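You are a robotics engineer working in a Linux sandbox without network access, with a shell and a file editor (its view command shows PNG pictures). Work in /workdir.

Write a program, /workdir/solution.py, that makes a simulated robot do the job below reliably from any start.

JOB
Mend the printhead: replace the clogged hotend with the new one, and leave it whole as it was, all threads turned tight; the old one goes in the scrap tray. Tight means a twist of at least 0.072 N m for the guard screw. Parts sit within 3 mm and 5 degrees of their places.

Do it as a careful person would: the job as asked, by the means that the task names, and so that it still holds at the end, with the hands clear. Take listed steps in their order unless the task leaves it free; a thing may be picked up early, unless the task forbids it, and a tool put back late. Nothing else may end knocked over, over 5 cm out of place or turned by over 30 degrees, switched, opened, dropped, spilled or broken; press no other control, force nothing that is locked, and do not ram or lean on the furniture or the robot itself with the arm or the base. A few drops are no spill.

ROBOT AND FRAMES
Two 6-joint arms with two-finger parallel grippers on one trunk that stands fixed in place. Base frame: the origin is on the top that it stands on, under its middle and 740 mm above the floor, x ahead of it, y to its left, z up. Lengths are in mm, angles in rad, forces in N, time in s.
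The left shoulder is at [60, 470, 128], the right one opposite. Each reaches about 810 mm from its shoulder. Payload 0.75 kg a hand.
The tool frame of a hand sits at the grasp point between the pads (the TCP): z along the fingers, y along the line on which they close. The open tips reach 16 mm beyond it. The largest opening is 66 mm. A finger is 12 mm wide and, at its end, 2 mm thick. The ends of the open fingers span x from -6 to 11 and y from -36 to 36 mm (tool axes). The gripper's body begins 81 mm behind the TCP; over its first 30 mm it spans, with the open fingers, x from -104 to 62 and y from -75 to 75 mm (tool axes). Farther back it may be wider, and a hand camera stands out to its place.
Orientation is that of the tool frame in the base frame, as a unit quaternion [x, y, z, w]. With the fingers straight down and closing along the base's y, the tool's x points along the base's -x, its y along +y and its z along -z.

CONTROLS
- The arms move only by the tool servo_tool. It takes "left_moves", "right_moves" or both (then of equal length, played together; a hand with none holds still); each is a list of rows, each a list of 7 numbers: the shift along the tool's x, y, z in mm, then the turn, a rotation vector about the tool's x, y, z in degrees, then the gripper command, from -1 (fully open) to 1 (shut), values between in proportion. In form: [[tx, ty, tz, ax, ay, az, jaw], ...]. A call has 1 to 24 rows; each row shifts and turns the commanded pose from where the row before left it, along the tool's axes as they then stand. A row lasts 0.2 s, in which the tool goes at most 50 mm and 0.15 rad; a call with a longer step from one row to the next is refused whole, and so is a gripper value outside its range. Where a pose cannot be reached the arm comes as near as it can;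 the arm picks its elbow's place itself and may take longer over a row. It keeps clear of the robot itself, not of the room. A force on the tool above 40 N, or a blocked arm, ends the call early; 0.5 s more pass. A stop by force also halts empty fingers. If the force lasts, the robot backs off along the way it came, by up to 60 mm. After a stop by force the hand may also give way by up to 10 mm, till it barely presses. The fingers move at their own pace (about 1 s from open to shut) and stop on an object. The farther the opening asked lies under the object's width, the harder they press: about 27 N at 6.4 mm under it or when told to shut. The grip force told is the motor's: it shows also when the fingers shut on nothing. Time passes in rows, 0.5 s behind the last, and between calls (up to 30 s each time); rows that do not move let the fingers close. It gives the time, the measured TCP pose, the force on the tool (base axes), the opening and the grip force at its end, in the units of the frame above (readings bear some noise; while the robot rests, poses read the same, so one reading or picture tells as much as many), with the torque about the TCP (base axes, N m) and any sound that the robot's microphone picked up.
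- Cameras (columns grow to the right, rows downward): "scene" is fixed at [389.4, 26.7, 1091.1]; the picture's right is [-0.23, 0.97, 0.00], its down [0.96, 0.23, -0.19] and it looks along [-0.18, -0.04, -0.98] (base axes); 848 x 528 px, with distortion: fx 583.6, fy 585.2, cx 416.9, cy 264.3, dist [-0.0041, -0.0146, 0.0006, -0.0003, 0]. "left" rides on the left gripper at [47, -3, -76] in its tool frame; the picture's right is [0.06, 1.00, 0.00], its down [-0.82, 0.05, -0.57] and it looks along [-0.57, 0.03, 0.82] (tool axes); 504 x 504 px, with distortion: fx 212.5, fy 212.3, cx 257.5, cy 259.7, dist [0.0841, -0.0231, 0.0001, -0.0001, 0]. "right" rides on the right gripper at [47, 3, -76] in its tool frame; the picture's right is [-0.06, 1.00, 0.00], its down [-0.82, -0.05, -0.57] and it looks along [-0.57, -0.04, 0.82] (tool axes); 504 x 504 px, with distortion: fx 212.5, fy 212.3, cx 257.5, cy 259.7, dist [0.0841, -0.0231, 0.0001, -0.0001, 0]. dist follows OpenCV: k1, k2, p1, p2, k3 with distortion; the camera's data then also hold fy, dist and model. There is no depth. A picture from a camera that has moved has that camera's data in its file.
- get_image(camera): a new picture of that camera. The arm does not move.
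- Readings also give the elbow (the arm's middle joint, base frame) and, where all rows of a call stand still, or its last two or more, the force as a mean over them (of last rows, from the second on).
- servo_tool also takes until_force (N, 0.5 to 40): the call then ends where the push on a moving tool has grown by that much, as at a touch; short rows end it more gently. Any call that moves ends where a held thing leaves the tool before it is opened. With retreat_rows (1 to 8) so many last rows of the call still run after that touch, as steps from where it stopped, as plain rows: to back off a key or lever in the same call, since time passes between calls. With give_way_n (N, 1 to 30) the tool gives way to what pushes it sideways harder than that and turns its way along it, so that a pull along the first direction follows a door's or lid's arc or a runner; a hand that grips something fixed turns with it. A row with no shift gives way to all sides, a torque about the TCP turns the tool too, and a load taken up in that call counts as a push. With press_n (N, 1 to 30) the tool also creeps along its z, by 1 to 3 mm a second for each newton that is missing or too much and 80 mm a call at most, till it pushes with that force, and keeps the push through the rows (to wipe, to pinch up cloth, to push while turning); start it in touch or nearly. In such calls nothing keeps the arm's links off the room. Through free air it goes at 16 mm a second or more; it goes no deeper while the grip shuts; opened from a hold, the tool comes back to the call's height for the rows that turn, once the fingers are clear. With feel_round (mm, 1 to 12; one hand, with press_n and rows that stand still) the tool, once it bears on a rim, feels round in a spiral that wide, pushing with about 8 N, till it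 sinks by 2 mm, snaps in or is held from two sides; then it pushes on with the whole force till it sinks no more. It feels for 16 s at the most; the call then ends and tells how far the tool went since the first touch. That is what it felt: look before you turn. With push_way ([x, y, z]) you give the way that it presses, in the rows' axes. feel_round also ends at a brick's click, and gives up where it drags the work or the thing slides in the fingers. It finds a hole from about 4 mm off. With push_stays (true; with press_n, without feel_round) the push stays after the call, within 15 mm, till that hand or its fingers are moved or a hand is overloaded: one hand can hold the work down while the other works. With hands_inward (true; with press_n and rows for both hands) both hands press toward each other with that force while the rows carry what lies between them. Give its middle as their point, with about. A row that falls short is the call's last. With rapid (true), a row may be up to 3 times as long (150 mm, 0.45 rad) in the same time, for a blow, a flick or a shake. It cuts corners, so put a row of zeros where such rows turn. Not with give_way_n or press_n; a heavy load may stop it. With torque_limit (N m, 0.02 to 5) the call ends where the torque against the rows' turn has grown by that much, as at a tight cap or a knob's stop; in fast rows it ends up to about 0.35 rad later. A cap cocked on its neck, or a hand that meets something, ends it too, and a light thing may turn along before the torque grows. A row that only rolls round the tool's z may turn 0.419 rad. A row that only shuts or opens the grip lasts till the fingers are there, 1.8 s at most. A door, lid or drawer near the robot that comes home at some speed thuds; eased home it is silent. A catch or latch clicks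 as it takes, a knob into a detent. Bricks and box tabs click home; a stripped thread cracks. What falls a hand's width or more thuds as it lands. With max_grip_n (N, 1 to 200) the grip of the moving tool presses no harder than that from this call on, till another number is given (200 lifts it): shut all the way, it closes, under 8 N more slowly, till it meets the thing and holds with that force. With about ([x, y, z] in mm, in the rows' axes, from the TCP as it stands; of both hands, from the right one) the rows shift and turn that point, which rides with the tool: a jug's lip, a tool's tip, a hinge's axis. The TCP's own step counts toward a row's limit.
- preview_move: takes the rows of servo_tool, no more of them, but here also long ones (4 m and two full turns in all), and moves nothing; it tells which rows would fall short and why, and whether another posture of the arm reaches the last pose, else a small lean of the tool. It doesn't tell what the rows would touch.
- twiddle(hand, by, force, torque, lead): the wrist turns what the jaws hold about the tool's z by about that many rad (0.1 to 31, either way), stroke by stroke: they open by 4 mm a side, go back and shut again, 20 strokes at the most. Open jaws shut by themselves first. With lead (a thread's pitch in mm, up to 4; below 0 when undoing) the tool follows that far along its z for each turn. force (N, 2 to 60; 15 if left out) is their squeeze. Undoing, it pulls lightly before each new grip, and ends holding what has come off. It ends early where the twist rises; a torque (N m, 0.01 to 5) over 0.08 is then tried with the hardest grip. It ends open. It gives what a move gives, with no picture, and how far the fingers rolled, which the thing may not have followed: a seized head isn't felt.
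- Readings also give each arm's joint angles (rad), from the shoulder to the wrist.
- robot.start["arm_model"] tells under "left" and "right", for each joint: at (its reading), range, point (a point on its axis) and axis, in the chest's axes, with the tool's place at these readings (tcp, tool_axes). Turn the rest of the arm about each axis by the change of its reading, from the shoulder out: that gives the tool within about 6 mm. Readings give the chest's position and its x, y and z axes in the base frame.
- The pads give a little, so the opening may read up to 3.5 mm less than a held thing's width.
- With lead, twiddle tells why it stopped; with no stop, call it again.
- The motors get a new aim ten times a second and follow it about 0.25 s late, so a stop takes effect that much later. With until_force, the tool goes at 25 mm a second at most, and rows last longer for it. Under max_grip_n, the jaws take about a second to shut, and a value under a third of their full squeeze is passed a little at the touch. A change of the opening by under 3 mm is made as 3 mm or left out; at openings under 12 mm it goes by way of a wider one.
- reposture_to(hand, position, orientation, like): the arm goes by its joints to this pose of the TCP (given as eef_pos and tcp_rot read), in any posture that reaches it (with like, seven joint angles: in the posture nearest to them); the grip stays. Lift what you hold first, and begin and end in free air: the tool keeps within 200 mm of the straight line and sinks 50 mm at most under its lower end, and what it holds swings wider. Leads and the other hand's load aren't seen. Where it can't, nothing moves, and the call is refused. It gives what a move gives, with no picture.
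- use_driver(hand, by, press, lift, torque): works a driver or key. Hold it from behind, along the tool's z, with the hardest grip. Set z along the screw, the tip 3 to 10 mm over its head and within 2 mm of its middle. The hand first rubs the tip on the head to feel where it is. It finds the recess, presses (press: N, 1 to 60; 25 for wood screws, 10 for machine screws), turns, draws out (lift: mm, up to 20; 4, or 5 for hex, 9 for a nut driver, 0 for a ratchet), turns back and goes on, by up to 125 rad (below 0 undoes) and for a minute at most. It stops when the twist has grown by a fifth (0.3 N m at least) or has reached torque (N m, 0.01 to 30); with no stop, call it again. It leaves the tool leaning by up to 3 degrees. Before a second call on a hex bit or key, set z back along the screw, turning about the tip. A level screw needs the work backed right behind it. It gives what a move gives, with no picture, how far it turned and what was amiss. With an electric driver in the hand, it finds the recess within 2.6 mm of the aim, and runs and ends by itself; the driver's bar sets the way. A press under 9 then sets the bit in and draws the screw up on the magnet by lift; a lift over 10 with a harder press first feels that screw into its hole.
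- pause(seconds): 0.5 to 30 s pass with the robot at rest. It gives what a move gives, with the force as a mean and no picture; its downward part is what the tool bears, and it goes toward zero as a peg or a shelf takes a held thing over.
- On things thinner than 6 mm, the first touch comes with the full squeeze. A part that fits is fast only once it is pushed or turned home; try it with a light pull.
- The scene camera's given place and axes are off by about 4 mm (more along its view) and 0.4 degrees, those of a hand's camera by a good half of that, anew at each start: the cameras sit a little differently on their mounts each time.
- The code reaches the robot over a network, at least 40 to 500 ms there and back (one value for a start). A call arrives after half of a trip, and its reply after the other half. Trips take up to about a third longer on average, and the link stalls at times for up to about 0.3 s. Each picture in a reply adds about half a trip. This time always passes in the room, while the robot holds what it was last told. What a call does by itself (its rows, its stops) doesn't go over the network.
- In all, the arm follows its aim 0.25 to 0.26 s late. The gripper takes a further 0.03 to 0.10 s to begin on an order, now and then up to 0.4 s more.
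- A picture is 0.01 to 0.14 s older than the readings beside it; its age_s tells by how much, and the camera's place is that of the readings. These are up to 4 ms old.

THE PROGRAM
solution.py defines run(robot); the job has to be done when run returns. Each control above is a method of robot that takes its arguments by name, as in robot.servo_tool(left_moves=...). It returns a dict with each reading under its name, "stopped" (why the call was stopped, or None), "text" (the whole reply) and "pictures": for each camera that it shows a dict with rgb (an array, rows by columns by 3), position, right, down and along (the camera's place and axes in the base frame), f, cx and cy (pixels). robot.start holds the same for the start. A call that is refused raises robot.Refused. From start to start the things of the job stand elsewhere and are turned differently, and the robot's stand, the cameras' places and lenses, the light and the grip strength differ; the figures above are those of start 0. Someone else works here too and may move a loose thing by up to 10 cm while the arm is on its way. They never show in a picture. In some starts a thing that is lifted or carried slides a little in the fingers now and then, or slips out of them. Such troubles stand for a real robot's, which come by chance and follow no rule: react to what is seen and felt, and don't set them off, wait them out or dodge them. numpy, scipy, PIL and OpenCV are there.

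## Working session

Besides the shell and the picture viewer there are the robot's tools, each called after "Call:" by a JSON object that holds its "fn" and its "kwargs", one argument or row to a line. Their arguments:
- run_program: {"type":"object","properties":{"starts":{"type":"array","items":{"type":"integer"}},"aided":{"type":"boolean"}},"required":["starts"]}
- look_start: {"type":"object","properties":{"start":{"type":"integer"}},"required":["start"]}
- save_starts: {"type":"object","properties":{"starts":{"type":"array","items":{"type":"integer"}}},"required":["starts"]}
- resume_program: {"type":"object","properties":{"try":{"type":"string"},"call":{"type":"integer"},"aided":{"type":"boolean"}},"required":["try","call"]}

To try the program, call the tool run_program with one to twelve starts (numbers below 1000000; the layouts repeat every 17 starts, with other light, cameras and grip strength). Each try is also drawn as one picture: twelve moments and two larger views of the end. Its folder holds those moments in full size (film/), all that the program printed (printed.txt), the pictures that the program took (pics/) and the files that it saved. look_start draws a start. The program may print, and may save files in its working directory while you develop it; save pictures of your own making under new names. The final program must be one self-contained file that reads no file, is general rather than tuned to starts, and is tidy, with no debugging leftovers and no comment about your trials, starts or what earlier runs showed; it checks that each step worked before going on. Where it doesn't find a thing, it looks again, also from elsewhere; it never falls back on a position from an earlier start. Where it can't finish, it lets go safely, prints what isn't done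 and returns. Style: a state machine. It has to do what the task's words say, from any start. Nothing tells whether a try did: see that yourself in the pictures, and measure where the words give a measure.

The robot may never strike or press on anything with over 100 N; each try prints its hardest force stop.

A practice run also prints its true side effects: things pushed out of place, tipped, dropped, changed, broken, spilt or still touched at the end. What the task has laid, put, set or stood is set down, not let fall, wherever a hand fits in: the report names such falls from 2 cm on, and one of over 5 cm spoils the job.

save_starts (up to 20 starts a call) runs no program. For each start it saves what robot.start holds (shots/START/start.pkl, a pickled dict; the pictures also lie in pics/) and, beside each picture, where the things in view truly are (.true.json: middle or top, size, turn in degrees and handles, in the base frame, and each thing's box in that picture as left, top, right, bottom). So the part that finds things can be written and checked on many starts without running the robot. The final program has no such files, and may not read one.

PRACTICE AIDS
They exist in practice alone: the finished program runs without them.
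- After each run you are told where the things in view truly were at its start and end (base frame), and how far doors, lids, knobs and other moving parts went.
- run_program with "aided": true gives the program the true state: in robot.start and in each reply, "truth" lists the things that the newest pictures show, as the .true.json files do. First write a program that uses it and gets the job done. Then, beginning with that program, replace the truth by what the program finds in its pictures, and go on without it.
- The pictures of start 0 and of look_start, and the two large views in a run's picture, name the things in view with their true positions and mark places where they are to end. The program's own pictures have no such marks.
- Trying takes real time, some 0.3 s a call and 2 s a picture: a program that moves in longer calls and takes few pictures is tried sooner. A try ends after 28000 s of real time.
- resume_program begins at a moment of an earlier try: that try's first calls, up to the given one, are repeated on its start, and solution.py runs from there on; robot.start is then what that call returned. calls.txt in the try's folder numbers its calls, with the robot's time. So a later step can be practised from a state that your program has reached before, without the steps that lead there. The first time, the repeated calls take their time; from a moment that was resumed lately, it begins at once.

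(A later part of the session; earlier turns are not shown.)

```bash
cd /workdir; cat src/30_shapes.py; cat src/10_geometry.py
```

```text
# --------------------------------------------------------------------------- what the things look like
# The printhead's frame lies on the table under the carriage's middle, x from the nozzle to the motor.
# Each part is described where it sits in that frame.

POST_X, POST_Y = -7.0, 30.0
HEAD_TOP, RECESS, THREAD = 61.0, 3.3, 4.0
TIP = 16.0
DUCT_BOXES = [(-52, 0, -38, 38, 39.6, 43.5), (-46, -16, 16, 20, 10, 40), (-46, -16, -20, -16, 10, 40)]
DUCT_RIM, FAN_BOX = (-51.5, -6.5, -22.5, 22.5, 43.5, 47.7), (-49, -9, -20, 20, 44, 54)


def nest_edges(eye):
    return [outline(rectangle(-71.5, 71.5, -47.5, 47.5, 6), 5.7, 12.5, eye, TEAL),
            outline(hole(rectangle(-67.2, 67.2, -43, 43, 8)), None, 12.5, eye, TEAL),
            outline(rectangle(-80, 80, -65.9, 65.9, 10), 0, 3.7, eye, PALE)]


def carriage_edges(eye):
    rows = [outline(circle(41.1, 0, 7.85, 16), 40.9, 40.9, eye, DARK),
            outline(rectangle(-9.8, -3.9, -12.1, 12.1, 2.5, 1.5), 10.8, None, eye, ORANGE)]
    for side in (1, -1):
        rows += [outline(circle(POST_X, side * 29.9, 2.33, 10), 53.5, 53.5, eye, DARK),
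                 cylinder((POST_X, side * 29.9, 15), (POST_X, side * 29.9, 29), 7.05, eye, BRIGHT),
                 outline(rectangle(-9.8, -3.9, *sorted((side * 6.8, side * 12.1)), 1.5, 1.2), None, 27.3, eye, ORANGE)]
    return rows


def post_holes(top, eye, colour):
    return [outline(hole(circle(POST_X, side * POST_Y, 4.25)), None, top, eye, colour) for side in (1, -1)]


def guard_edges(eye):
    return [outline(rectangle(-52, 0, -38, 38, 3.5, 7), 54.3, 57, eye, YELLOW),
            outline(hole(circle(-29, 0, 17.8, 24)), 54.3, 57, eye, YELLOW)]


def duct_edges(eye):
    all_round = joint_silhouette([*DUCT_BOXES, DUCT_RIM], eye, GREEN)
    if unit(eye - (-26, 0, 43))[2] < 0.35:
        return [all_round]
    ring = rectangle(-52.1, 0.1, -38.1, 38.1, 3.5, 6.5)
    beside_rim = (ring[:, 2] < 0) & (np.abs(ring[:, 1]) < 24)
    return [outline(ring[~beside_rim], 39.4, 43.5, eye, GREEN), all_round[all_round[:, 2] < 37], *post_holes(43.5, eye, GREEN)]


def hub_edges(eye):
    return [outline(circle(-29, 0, 6.87, 16), 52.5, 52.5, eye, BRIGHT)] if eye[2] > 60 else []


def fan_edges(eye):
    return [silhouette(FAN_BOX, 0.3, eye, DARK), *hub_edges(eye)]


def clamp_edges(eye):
    return [outline(rectangle(-14.1, 0.1, -37.7, 37.7, 2.5, 4), 31.3, 39.5, eye, RED)] + post_holes(39.5, eye, RED)


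def hotend_shape(clogged, wide=10.2, high=11.15):
    """The new hotend has a blue sock on its block; the clogged one is dark, with orange plastic round its nozzle."""
    def hotend_edges(eye):
        rim = circle(0, 23, 8, 22)
        rim = rim[(((eye[1:] - rim[:, :2]) * rim[:, 2:]).sum(1) > 0) == (eye[0] < 0)]
        radial = np.c_[np.zeros(len(rim)), rim[:, 2:]]
        block = silhouette((-57.6, -44.4, -wide, wide, 22.85 - high, 22.85 + high), 2.8, eye, DARK if clogged else BLUE, 1.7)
        return [block[np.abs(block[:, 7]) < 0.5] if clogged else block,
                cylinder((-39, 0, 23), (-18, 0, 23), 11, eye, DARK if clogged else PALE, 4),
                cylinder((-8.5, 0, 23), (-5, 0, 23), 6, eye, ANY, 1.5),
                edges(np.c_[np.full(len(rim), -0.6), rim[:, :2]], unit(radial + X), np.cross(radial, X), ANY)]

    boxes = [(-57, -46, -9, 9, 13, 33), (-42, -15, -8, 8, 13, 34), (-15, 0, -5, 5, 17, 30), (-65, -58, -4, 4, 19, 27)]
    body = [((x, y, 23), STEEL, 0.22) for x, y in ((-34, 0), (-22, 5), (-22, -5), (-12, 0), (-5, 0))]
    if clogged:
        return Shape(hotend_edges, boxes, (-29, 0, 28), DARK, 3.0, body + [((-60, 0, 26), ORANGE, 0.15)])
    return Shape(hotend_edges, boxes, (-51.5, 0, 28), PURE_BLUE, 3.0, body + [((-51, 0, 26), PURE_BLUE, 0.55)] * 3)


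def screw_edges(eye):
    return [outline(circle(0, 0, 4.05, 20), HEAD_TOP - 1.3, HEAD_TOP - 1.3, eye, STEEL)]


def driver_edges(eye):
    """The electric driver: its frame lies at the bit's tip, z up its axis, x along its way bar."""
    rows = [silhouette((-20.6, 20.6, -20.3, 20.3, 111.7, 219.4), 4.7, eye, GREEN),
            cylinder((0, 0, 8), (0, 0, 76), 3.1, eye, ANY), cylinder((0, 0, 93), (0, 0, 96), 14.4, eye, DARK, 1.5)]
    if abs(eye[1]) > 45:
        pad = rectangle(-12.85, 12.85, 126, 189.5, 4)
        outward = np.c_[pad[:, 2], np.zeros(len(pad)), pad[:, 3]]
        points = np.c_[pad[:, 0], np.full(len(pad), np.sign(eye[1]) * 21.5), pad[:, 1]]
        rows.append(edges(points, outward, np.cross(outward, Y), (0.3, -1.0, 0.2)))
    return rows


def bar_shape(red_side, red_out):
    """The driver's way bar, with its red end toward the given side of x. With that end out, it drives screws in."""
    def bar_edges(eye):
        ends = ((red_side, 30 if red_out else 20, RED), (-red_side, 20 if red_out else 30, GREEN))
        return [silhouette((*sorted((side * 12, side * length)), -5, 5, 98, 106), 0.5, eye, colour, 1.5) for side, length, colour in ends]

    return Shape(bar_edges, [(-14, 14, -12, 12, 90, 111)], (0, 0, 102))


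def block_edges(eye):
    """The tool block: its frame lies under the electric driver's hole, y toward the hand screwdriver."""
    ring = rectangle(-35, 35, -52.5, 137.5, 8)
    return [cylinder((0, 83.5, 128), (0, 83.5, 184), 15, eye, YELLOW, 4),
            outline(ring, 70, 70, eye, (0.8, 0.8, 0.4)), outline(ring, 0, None, eye, DARK),
            outline(circle(0, 0, 5.1, 14), 70, 70, eye, DARK)]


def tray_edges(eye):
    return [outline(rectangle(-64, 64, -54, 54, 6), 0, 26, eye, CRIMSON)]


def leaflet_edges(eye):
    """The leaflet: its frame lies at the middle of its page's foot, x toward its back."""
    ring = rectangle(0, 297, -210, 210, 12)
    page = np.array([(0.451, 0, 0.892), Y])
    in_front = unit(eye) @ np.cross(*page) > 0.2
    return [edges(ring[:, :2] @ page, ring[:, 2:] @ page, ring[:, :1:-1] @ page, WHITE)] if in_front else []


NEST = Shape(nest_edges, [(-79, 79, -65, 65, 0, 3), (-66, 66, -42, 42, 0, 10)])
CARRIAGE = Shape(carriage_edges, [(19, 64, -22, 22, 12, 41), (1, 20, -19, 19, 12, 33), (32, 50, -28, -21, 12, 36),
                                  (-13, -1, 24, 36, 12, 32), (-13, -1, -36, -24, 12, 32),
                                  (-11, -3, 26, 34, 32, 53), (-11, -3, -34, -26, 32, 53)])
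GUARD = Shape(guard_edges, [(-52, 0, -38, 38, 54, 57)], (-26, 0, 57), YELLOW)
DUCT = Shape(duct_edges, DUCT_BOXES, (-26, 0, 42), GREEN, 4.0,
             [(point, colour, least) for point in grid((-44, -30, -18), (-32, 32), [41.5])
              for colour, least in ((NOT_RED, 0.5), (NOT_BLUE, 0.1))], hollow=44)
FAN_HUB = Shape(hub_edges, [(-49, -9, -20, 20, 44, 53)], (-29, 0, 53))
FAN = Shape(fan_edges, [FAN_BOX], (-29, 0, 49), DARK, 3.0,
            [(point, DARK, 0.4) for point in grid((-45, -13), (-16, 16), [49])], hollow=21)
CLAMP = Shape(clamp_edges, [(-14, 0, -37, 37, 32, 39.5)], (-7, 0, 40), RED, 3.0)
NEW_HOTEND = hotend_shape(clogged=False)
ROLLED_HOTEND = hotend_shape(clogged=False, wide=11.15, high=10.2)
OLD_HOTEND = hotend_shape(clogged=True)
SCREW = Shape(screw_edges, [(-3, 3, -3, 3, 58, HEAD_TOP)], (0, 0, HEAD_TOP), STEEL)
PRINTHEAD = Shape(lambda eye: nest_edges(eye) + guard_edges(eye),
                  [(-52, 0, -38, 38, 54, 57), (-52, 0, -36, 36, 32, 44), (-64, 64, -22, 22, 10, 41), (-79, 79, -65, 65, 0, 3)],
                  GUARD.mark, YELLOW, 6.0)
DRIVER = Shape(driver_edges, [(-19, 19, -19, 19, 111, 219), (-10, 10, -10, 10, 82, 110), (-2, 2, -2, 2, 0, 82)],
               (0, 0, 165), GREEN, 6.0, hollow=30)
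BLOCK = Shape(block_edges, [(-34, 34, -52, 137, 0, 69), (-11, 11, 72, 95, 70, 196)], (0, 83.5, 155), YELLOW, 6.0)
MAST = Shape(lambda eye: [], [(-56, 42, -42, 42, 0, 95)] + [(-0.29 * z - 36, -0.29 * z + 22, -19, 19, z + 70, z + 115)
                                                            for z in range(20, 600, 45)])
TRAY = Shape(tray_edges, [(-65, 65, -55, 55, 0, 4), (-64, -61, -54, 54, 0, 25), (61, 64, -54, 54, 0, 25),
                          (-64, 64, -54, -51, 0, 25), (-64, 64, 51, 54, 0, 25)], (0, 0, 10), CRIMSON, 8.0,
             [(point, CRIMSON, 0.2) for point in grid((-40, 0, 40), (-30, 30), [4])])
LEAFLET = Shape(leaflet_edges, [(0.505 * z + 8, 193 - 0.2 * z, -209, 209, 0, z + 14) for z in np.linspace(0, 250, 11)],
                (67, 0, 132), WHITE, 16.0)


def finger_lines(opening):
    """For each finger, in the tool's frame: the corners of its outline as the hand's camera sees it."""
    corners = np.array([(13.67, 13.45, -10), (8.87, 0.69, TIP), (8.87, 0, TIP), (-1.25, -0.05, TIP), (-10.58, 2.52, -10)])
    return [(corners + (0, opening / 2, 0)) * (1, side, 1) for side in (1, -1)]


def finger_shape(opening):
    rows = []
    for corners, side in zip(finger_lines(opening), (1, -1)):
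        for first, outward, shares in ((0, X, np.linspace(0, 0.9, 14)), (2, -Y * side, np.linspace(0.2, 0.8, 8)),
                                       (3, -Y * side, np.linspace(0.1, 1.3, 14))):
            way = corners[first + 1] - corners[first]
            rows.append(edges(corners[first] + shares[:, None] * way, outward, unit(way), DARK))
    return Shape(lambda eye: rows)


def blank_fingers(picture, mount, opening):
    """Marks what the fingers and the gripper hide in a hand camera's picture."""
    hidden = np.zeros(picture.clear.shape, np.uint8)
    for corners, side in zip(finger_lines(opening), (1, -1)):
        back, far = corners[1] + 2.6 * (corners[0] - corners[1]), corners[3] + 3 * (corners[4] - corners[3])
        knuckle = np.array([(29, opening / 2 + 4, -45), (29, 95, -45), (-25, 95, -62), (-25, opening / 2 + 4, -62)])
        for polygon in ([back, corners[1], corners[3], far, far + (0, side * 90, 0)], knuckle * (1, side, 1)):
            dense = np.vstack([np.linspace(a, b, 12) for a, b in zip(polygon, np.roll(polygon, -1, 0))])
            cv2.fillPoly(hidden, [np.round(picture.project(apply(inverse(mount), dense))).astype(np.int32)], 1)
    hidden[int(0.93 * len(hidden)):] = 1
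    picture.clear[cv2.dilate(hidden, np.ones((7, 7), np.uint8)) > 0] = 0
import contextlib
import itertools

import cv2
import numpy as np
from scipy.spatial.transform import Rotation

# --------------------------------------------------------------------------- geometry
# Poses are 4 x 4 matrices; lengths are in mm and angles in rad.

X, Y, Z = np.eye(3)
DEG = np.pi / 180


def pose(position=(0, 0, 0), turn=(0, 0, 0)):
    """A pose from a position and a rotation (a rotation vector or a matrix)."""
    out = np.eye(4)
    turn = np.asarray(turn, float)
    out[:3, :3] = turn if turn.ndim == 2 else cv2.Rodrigues(turn)[0]
    out[:3, 3] = position
    return out


def shift(x=0.0, y=0.0, z=0.0):
    return pose((x, y, z))


def spin(axis, angle):
    return pose(turn=np.asarray(axis, float) * angle)


def inverse(frame):
    return pose(-frame[:3, :3].T @ frame[:3, 3], frame[:3, :3].T)


def apply(frame, points):
    return np.asarray(points, float) @ frame[:3, :3].T + frame[:3, 3]


def turn_of(frame):
    return Rotation.from_matrix(frame[:3, :3]).as_rotvec()


def twist_of(frame):
    return np.r_[frame[:3, 3], turn_of(frame)]


def from_twist(twist):
    return pose(twist[:3], twist[3:])


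def yaw_of(frame):
    return np.arctan2(frame[1, 0], frame[0, 0])


def tilt_of(frame):
    return np.arccos(min(1.0, abs(frame[2, 2])))


def wrap(angle):
    return (angle + np.pi) % (2 * np.pi) - np.pi


def norm(vector):
    return float(np.linalg.norm(vector))


def unit(vectors):
    return vectors / (np.linalg.norm(vectors, axis=-1, keepdims=True) + 1e-12)


def flat(x, y, yaw=0.0, z=0.0):
    """The pose of a thing that stands level."""
    return pose((x, y, z), Z * yaw)


def downward(position, yaw):
    """A tool pose with the fingers straight down and the camera's side toward yaw."""
    return pose(position, Z * yaw) @ spin(X, np.pi)


def leaning(position, heading, tilt):
    """A tool pose whose fingers lean from straight down toward a heading, the camera below them."""
    return downward(position, heading + np.pi) @ spin(Y, -tilt)


def about(point, change):
    """A change of pose made about a point."""
    return shift(*point) @ change @ shift(*np.negative(point))


def level(frame, height):
    """The level pose that is nearest to frame."""
    return flat(frame[0, 3], frame[1, 3], yaw_of(frame), height)


class Trouble(Exception):
    """A step did not work."""
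```

```bash
cd /workdir; cat src/20_vision.py | sed -n 95,346p
```

```text
    height = np.where(facing, np.nan if low is None else low, np.nan if high is None else high)
    ring, height = ring[~np.isnan(height)], height[~np.isnan(height)]
    outward = np.c_[ring[:, 2:], np.zeros(len(ring))]
    return edges(np.c_[ring[:, :2], height], outward, np.cross(outward, Z), colour)


def silhouette(box, radius, eye, colour, step=4.0):
    """The outline, as seen from eye, of a box (x0, x1, y0, y1, z0, z1) whose edges are rounded."""
    core = np.reshape(box, (3, 2)) + (radius, -radius)
    rows = [np.zeros((0, 12))]
    for run, first, second in ((0, 1, 2), (1, 2, 0), (2, 0, 1)):
        low, high = core[run]
        count = int((high - low) / step)
        for a, b in ((0, 0), (0, 1), (1, 0), (1, 1)):
            out_a, out_b = np.eye(3)[first] * (2 * a - 1), np.eye(3)[second] * (2 * b - 1)
            points = np.zeros((count, 3))
            points[:, run] = low + (np.arange(count) + 0.5) * (high - low) / max(count, 1)
            points[:, first], points[:, second] = core[first, a], core[second, b]
            normal = unit(np.cross(np.eye(3)[run], points - eye))
            normal *= np.where(normal @ (out_a + out_b) < 0, -1, 1)[:, None]
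            on_rim = (normal @ out_a > -0.03) & (normal @ out_b > -0.03)
            rows.append(edges(points + radius * normal, normal, np.eye(3)[run], colour)[on_rim])
    return np.vstack(rows)


def cylinder(start, end, radius, eye, colour, step=3.0):
    """The two long sides of a rod's outline, as seen from eye."""
    way = np.subtract(end, start)
    points = np.linspace(start, end, max(2, int(norm(way) / step) + 1))
    side = unit(np.cross(way, points - eye))
    return np.vstack([edges(points + sign * radius * side, sign * side, unit(way), colour) for sign in (1, -1)])


class Shape:
    """A thing's look and bulk.

    edges(eye) gives its edge samples and boxes (x0, x1, y0, y1, z0, z1) its bulk. A search starts where
    its mark, a point, has the tint or lies in a gap of it no wider than hollow, and goes in steps of grain.
    skin lists (point, colour, least): there the thing has at least so much more of that colour than the table.
    """

    def __init__(self, edges_from, boxes=(), mark=(0, 0, 0), tint=BRIGHT, grain=4.0, skin=(), hollow=0):
        self.edges, self.skin, self.hollow = edges_from, skin, hollow
        self.boxes = np.array(boxes, float).reshape(-1, 3, 2)
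        self.mark, self.tint, self.grain = np.array(mark, float), tint, grain
        self.points = np.vstack([np.zeros((0, 3))] + [grid(*(np.linspace(a, b, int((b - a) / 19) + 2) for a, b in box))
                                                      for box in self.boxes])

    def hides(self, points, eye):
        if not len(self.boxes):
            return np.zeros(len(points), bool)
        way = unit(eye - points)
        way[np.abs(way) < 1e-6] = 1e-6
        cuts = (self.boxes[:, None] - points[None, :, :, None]) / way[None, :, :, None]
        enter, leave = cuts.min(3).max(2), cuts.max(3).min(2)
        return ((enter < leave) & (leave > 5.5) & (enter < np.linalg.norm(eye - points, axis=1))).any(0)

    def own_edges(self, eye):
        rows = np.vstack([np.zeros((0, 12))] + self.edges(eye))
        return rows[~self.hides(rows[:, :3], eye)]

    def resting(self, turn):
        """The pose in which the shape, turned so, touches the table, with its mark over the origin."""
        return shift(*-apply(turn, self.mark)[:2], -apply(turn, self.points)[:, 2].min()) @ turn

    def distance(self, points):
        """How far points lie from the bulk; below 0 inside it."""
        beyond = np.maximum(self.boxes[:, None, :, 0] - points, points - self.boxes[:, None, :, 1])
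        return (np.linalg.norm(np.maximum(beyond, 0), axis=2) + np.minimum(beyond.max(2), 0)).min(0)


def joint_silhouette(boxes, eye, colour):
    """The outline, as seen from eye, of several boxes of one colour taken together."""
    rows = np.vstack([silhouette(box, 0.3, eye, colour, 3) for box in boxes])
    beside = rows[:, :3] + 1.2 * rows[:, 3:6]
    return rows[~Shape(None, boxes).hides(beside + 150 * unit(beside - eye), eye)]


def visible_edges(picture, placed, blockers=()):
    """For (shape, pose in the camera's frame) pairs: the edge samples of each that the picture can show."""
    everything = [*placed, *blockers]
    eyes = [inverse(frame)[:3, 3] for _, frame in everything]
    found = []
    for index, (shape, frame) in enumerate(placed):
        rows = shape.own_edges(eyes[index])
        if len(rows):
            points = apply(frame, rows[:, :3])
            shown = (sample(picture.clear, picture.project(points)) > 0.99) & (points[:, 2] > 10)
            for other, (other_shape, other_frame) in enumerate(everything):
                if other != index:
                    shown &= ~other_shape.hides(apply(inverse(other_frame), points), eyes[other])
            rows = rows[shown]
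        found.append(rows)
    return found


def find_steps(picture, frame, rows, reach):
    """Looks across each edge sample for its step of colour: gives places, normals and the steps' heights."""
    spot = picture.project(apply(frame, rows[:, :3]))
    along = unit(picture.project(apply(frame, rows[:, :3] + 0.1 * rows[:, 6:9])) - spot)
    outward = picture.project(apply(frame, rows[:, :3] + 0.1 * rows[:, 3:6])) - spot
    normal = along[:, ::-1] * (-1, 1)
    normal *= np.where((normal * outward).sum(1, keepdims=True) < 0, -1, 1)
    offsets = np.arange(-reach - 2, reach + 2.01, 0.5)
    across = spot[:, None] + normal[:, None] * offsets[:, None]
    profile = sum(sample(picture.rgb, across + along[:, None] * k) for k in (-1, 0, 1)) / 3
    change = np.log((profile[:, 1:-7] + 8) / (profile[:, 7:-1] + 8))
    steps = np.where(rows[:, 9:].any(1, keepdims=True), (change * rows[:, None, 9:]).sum(2), np.abs(change).mean(2))
    every = np.arange(len(rows))
    best = (np.minimum(steps, 0.35) + 0.2 * steps - 0.06 * (offsets[4:-4] / reach) ** 2).argmax(1)
    height = steps[every, best]
    best += 4
    blend = (profile * unit(profile[every, best - 3] - profile[every, best + 3])[:, None]).sum(2)
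    slope = blend[:, :-2] - blend[:, 2:]
    near = np.clip(best[:, None] - 1 + np.arange(-2, 3), 1, slope.shape[1] - 2)
    peak = near[every, slope[every[:, None], near].argmax(1)]
    before, at, after = (slope[every, peak + k] for k in (-1, 0, 1))
    offset = offsets[peak + 1] + 0.5 * np.clip(0.5 * (before - after) / np.minimum(before - 2 * at + after, -1e-3), -1, 1)
    return spot + normal * offset[:, None], normal, height


class Fit:
    """Fits the unknowns of a scene to a picture's edges.

    scene(x) lists (shape, pose in the camera's frame); x is expected within sigma of zero.
    Afterwards shown and hits count, for each shape, the edge samples that are in view and that match;
    firm counts the faint ones among these for less.
    """

    def __init__(self, picture, scene, sigma, reaches=(5, 3, 2, 1.5), start=None, blockers=()):
        self.sigma, self.blockers = np.asarray(sigma, float), blockers
        self.x = np.zeros(len(sigma)) if start is None else np.array(start, float)
        for reach in reaches:
            self.refine(picture, scene, reach)
        self.share = self.hits / np.maximum(self.shown, 1)

    def refine(self, picture, scene, reach):
        placed = scene(self.x)
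        groups = visible_edges(picture, placed, self.blockers)
        self.shown = np.array([len(rows) for rows in groups])
        self.hits = self.firm = np.zeros(len(groups))
        self.covariance = np.diag(self.sigma ** 2)
        matches, heights = [], []
        for index, rows in enumerate(groups):
            if len(rows):
                spot, normal, height = find_steps(picture, placed[index][1], rows, reach)
                found = height > 0.12
                if found.any():
                    matches.append((index, rows[found, :3], spot[found], normal[found]))
                    heights.append(height[found])
        if not matches:
            return

        def misses(x):
            frames = scene(x)
            return np.concatenate([((picture.project(apply(frames[index][1], points)) - spot) * normal).sum(1)
                                   for index, points, spot, normal in matches])

        miss = misses(self.x)
        nudges = np.diag(self.sigma * 1e-3)
        slopes = np.column_stack([misses(self.x + nudge) - miss for nudge in nudges]) * 1e3
        change, left = np.zeros(len(self.x)), miss
        for scale in np.geomspace(reach, max(0.35, reach / 6), 8):
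            weight = 1 / (1 + (left / scale) ** 2) ** 2 / 0.6 ** 2
            information = slopes.T @ (slopes * weight[:, None]) + np.eye(len(self.x))
            change = -np.linalg.solve(information, slopes.T @ (weight * miss) + self.x / self.sigma)
            left = miss + slopes @ change
        self.x = self.x + change * self.sigma
        self.covariance = np.linalg.inv(information) * np.outer(self.sigma, self.sigma)
        owner = np.concatenate([np.full(len(points), index) for index, points, _, _ in matches])
        close = np.abs(left) < 0.8
        self.hits = np.bincount(owner[close], minlength=len(groups))
        self.firm = np.bincount(owner[close], np.minimum(np.concatenate(heights)[close] / 0.45, 1), len(groups))


def contrast(picture, shape, frames, width):
    """How well the shape's colours stand out at each of some like poses (given in the camera's frame)."""
    frames = np.asarray(frames)
    rows = shape.own_edges(inverse(frames[0])[:3, 3])
    if not len(rows):
        return np.zeros(len(frames))
    rows = rows[::1 + len(rows) // 120]
    turns, places = frames[:, :3, :3].transpose(0, 2, 1), frames[:, None, :3, 3]
    inner = picture.project((rows[:, :3] - width * rows[:, 3:6]) @ turns + places)
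    outer = picture.project((rows[:, :3] + width * rows[:, 3:6]) @ turns + places)
    step = ((sample(picture.log, inner) - sample(picture.log, outer)) * rows[:, 9:]).sum(2)
    return (np.clip(step, -0.15, 0.4) * sample(picture.clear, inner) * sample(picture.clear, outer)).mean(1)


def scatter(picture, shape, frame_at, width):
    """Of the poses frame_at(x), x being six unknowns of about 1, the one where the shape stands out best."""
    dice, best = np.random.default_rng(0), np.zeros(6)
    for spread in (1.3, 0.5, 0.17):
        tries = best + spread * np.vstack([np.zeros(6), dice.normal(size=(1200, 6))])
        scores = contrast(picture, shape, [frame_at(x) for x in tries], np.clip(width * spread, 1.3, 1.3 * shape.grain))
        best = tries[(scores - 0.0015 * (tries ** 2).sum(1)).argmax()]
    return best


def search(picture, shape, lie, middle=(150, 0), span=(400, 480), blockers=()):
    """Looks for a thing on the table within span of middle, and not behind the blockers (shape, pose).

    lie is its pose but for its place and yaw. Gives (how sure, pose) pairs, the surest first.
    """
    xs, ys = (np.arange(-half, half, shape.grain) + at for at, half in zip(middle, span))
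    cells = grid(xs, ys, apply(lie, shape.mark)[2:]).reshape(len(xs), len(ys), 3)
    to_camera = inverse(picture.camera)
    shown = picture.shows(cells) & (apply(to_camera, cells)[..., 2] > 30)
    if not shown.any():
        return []
    colours = sample(picture.log, picture.pixels(cells))
    warmth = colours @ ORANGE
    ground = np.median(colours[shown & (warmth >= np.median(warmth[shown]))], axis=0)
    tint = np.where(shown, (colours - ground) @ shape.tint, 0)
    for blocker, frame in blockers:
        tinted, into = tint > 0.1, inverse(frame)
        tint[tinted] *= ~blocker.hides(apply(into, cells[tinted]), apply(into, picture.camera[:3, 3]))
    marked = cv2.dilate(np.uint8(tint > np.clip(0.45 * tint.max(), 0.12, 0.5)), np.ones((3, 3), np.uint8))
    marked = cv2.morphologyEx(marked, cv2.MORPH_CLOSE, np.ones([int(shape.hollow / shape.grain) | 1] * 2, np.uint8))
    patches = cv2.connectedComponents(marked)[1]
    radius = np.abs(apply(lie, shape.points) - apply(lie, shape.mark))[:, :2].max()

    def skin_match(frames):
        """For each pose, how well the skin's colours are where they belong, from 0 to 1."""
        if not shape.skin:
            return np.ones(len(frames))
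        points, wanted, least = map(np.array, zip(*shape.skin))
        points = points @ frames[:, :3, :3].transpose(0, 2, 1) + frames[:, None, :3, 3]
        more = ((sample(picture.log, picture.pixels(points)) - ground) * wanted).sum(2)
        return (np.clip(more / least, 0, 1) * picture.shows(points)).mean(1) ** 2

    guesses = []
    for patch in np.argsort(-np.bincount(patches.ravel(), np.maximum(tint, 0).ravel() ** 2)[1:])[:14] + 1:
        places = cells[patches == patch] * (1, 1, 0)
        places = places[np.argsort(-tint[patches == patch])[:700]]
        width = max(0.8 * shape.grain, 1.5 * norm(places.mean(0) - picture.camera[:3, 3]) / picture.focal[0])
        for yaw in np.linspace(0, 2 * np.pi, 4 * int(1.2 * radius / shape.grain + 1), endpoint=False):
            frames = np.tile(spin(Z, yaw) @ shift(*-apply(lie, shape.mark)[:2]) @ lie, (len(places), 1, 1))
            frames[:, :3, 3] += places
            scores = contrast(picture, shape, to_camera @ frames, width) * skin_match(frames)
            guesses.append((scores.max(), frames[scores.argmax()]))
    found = []
    for _, frame in sorted(guesses, key=lambda guess: -guess[0])[:8]:
        def at(x):
            return about(apply(frame, shape.mark), from_twist(x)) @ frame

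        reach = max(3.0, 1.3 * shape.grain * picture.focal[0] / norm(frame[:3, 3] - picture.camera[:3, 3]))
        sigma = [shape.grain, shape.grain, 1.5, 0.02, 0.02, shape.grain / radius]
        fit = Fit(picture, lambda x: [(shape, to_camera @ at(x))], sigma, np.geomspace(reach, 1.5, 4))
        whole = len(shape.own_edges(apply(inverse(frame), picture.camera[:3, 3])))
        found.append((fit.firm[0] / max(fit.shown[0], 0.6 * whole, 1) * skin_match(at(fit.x)[None])[0], at(fit.x)))
    return sorted(found, key=lambda pair: -pair[0])
```

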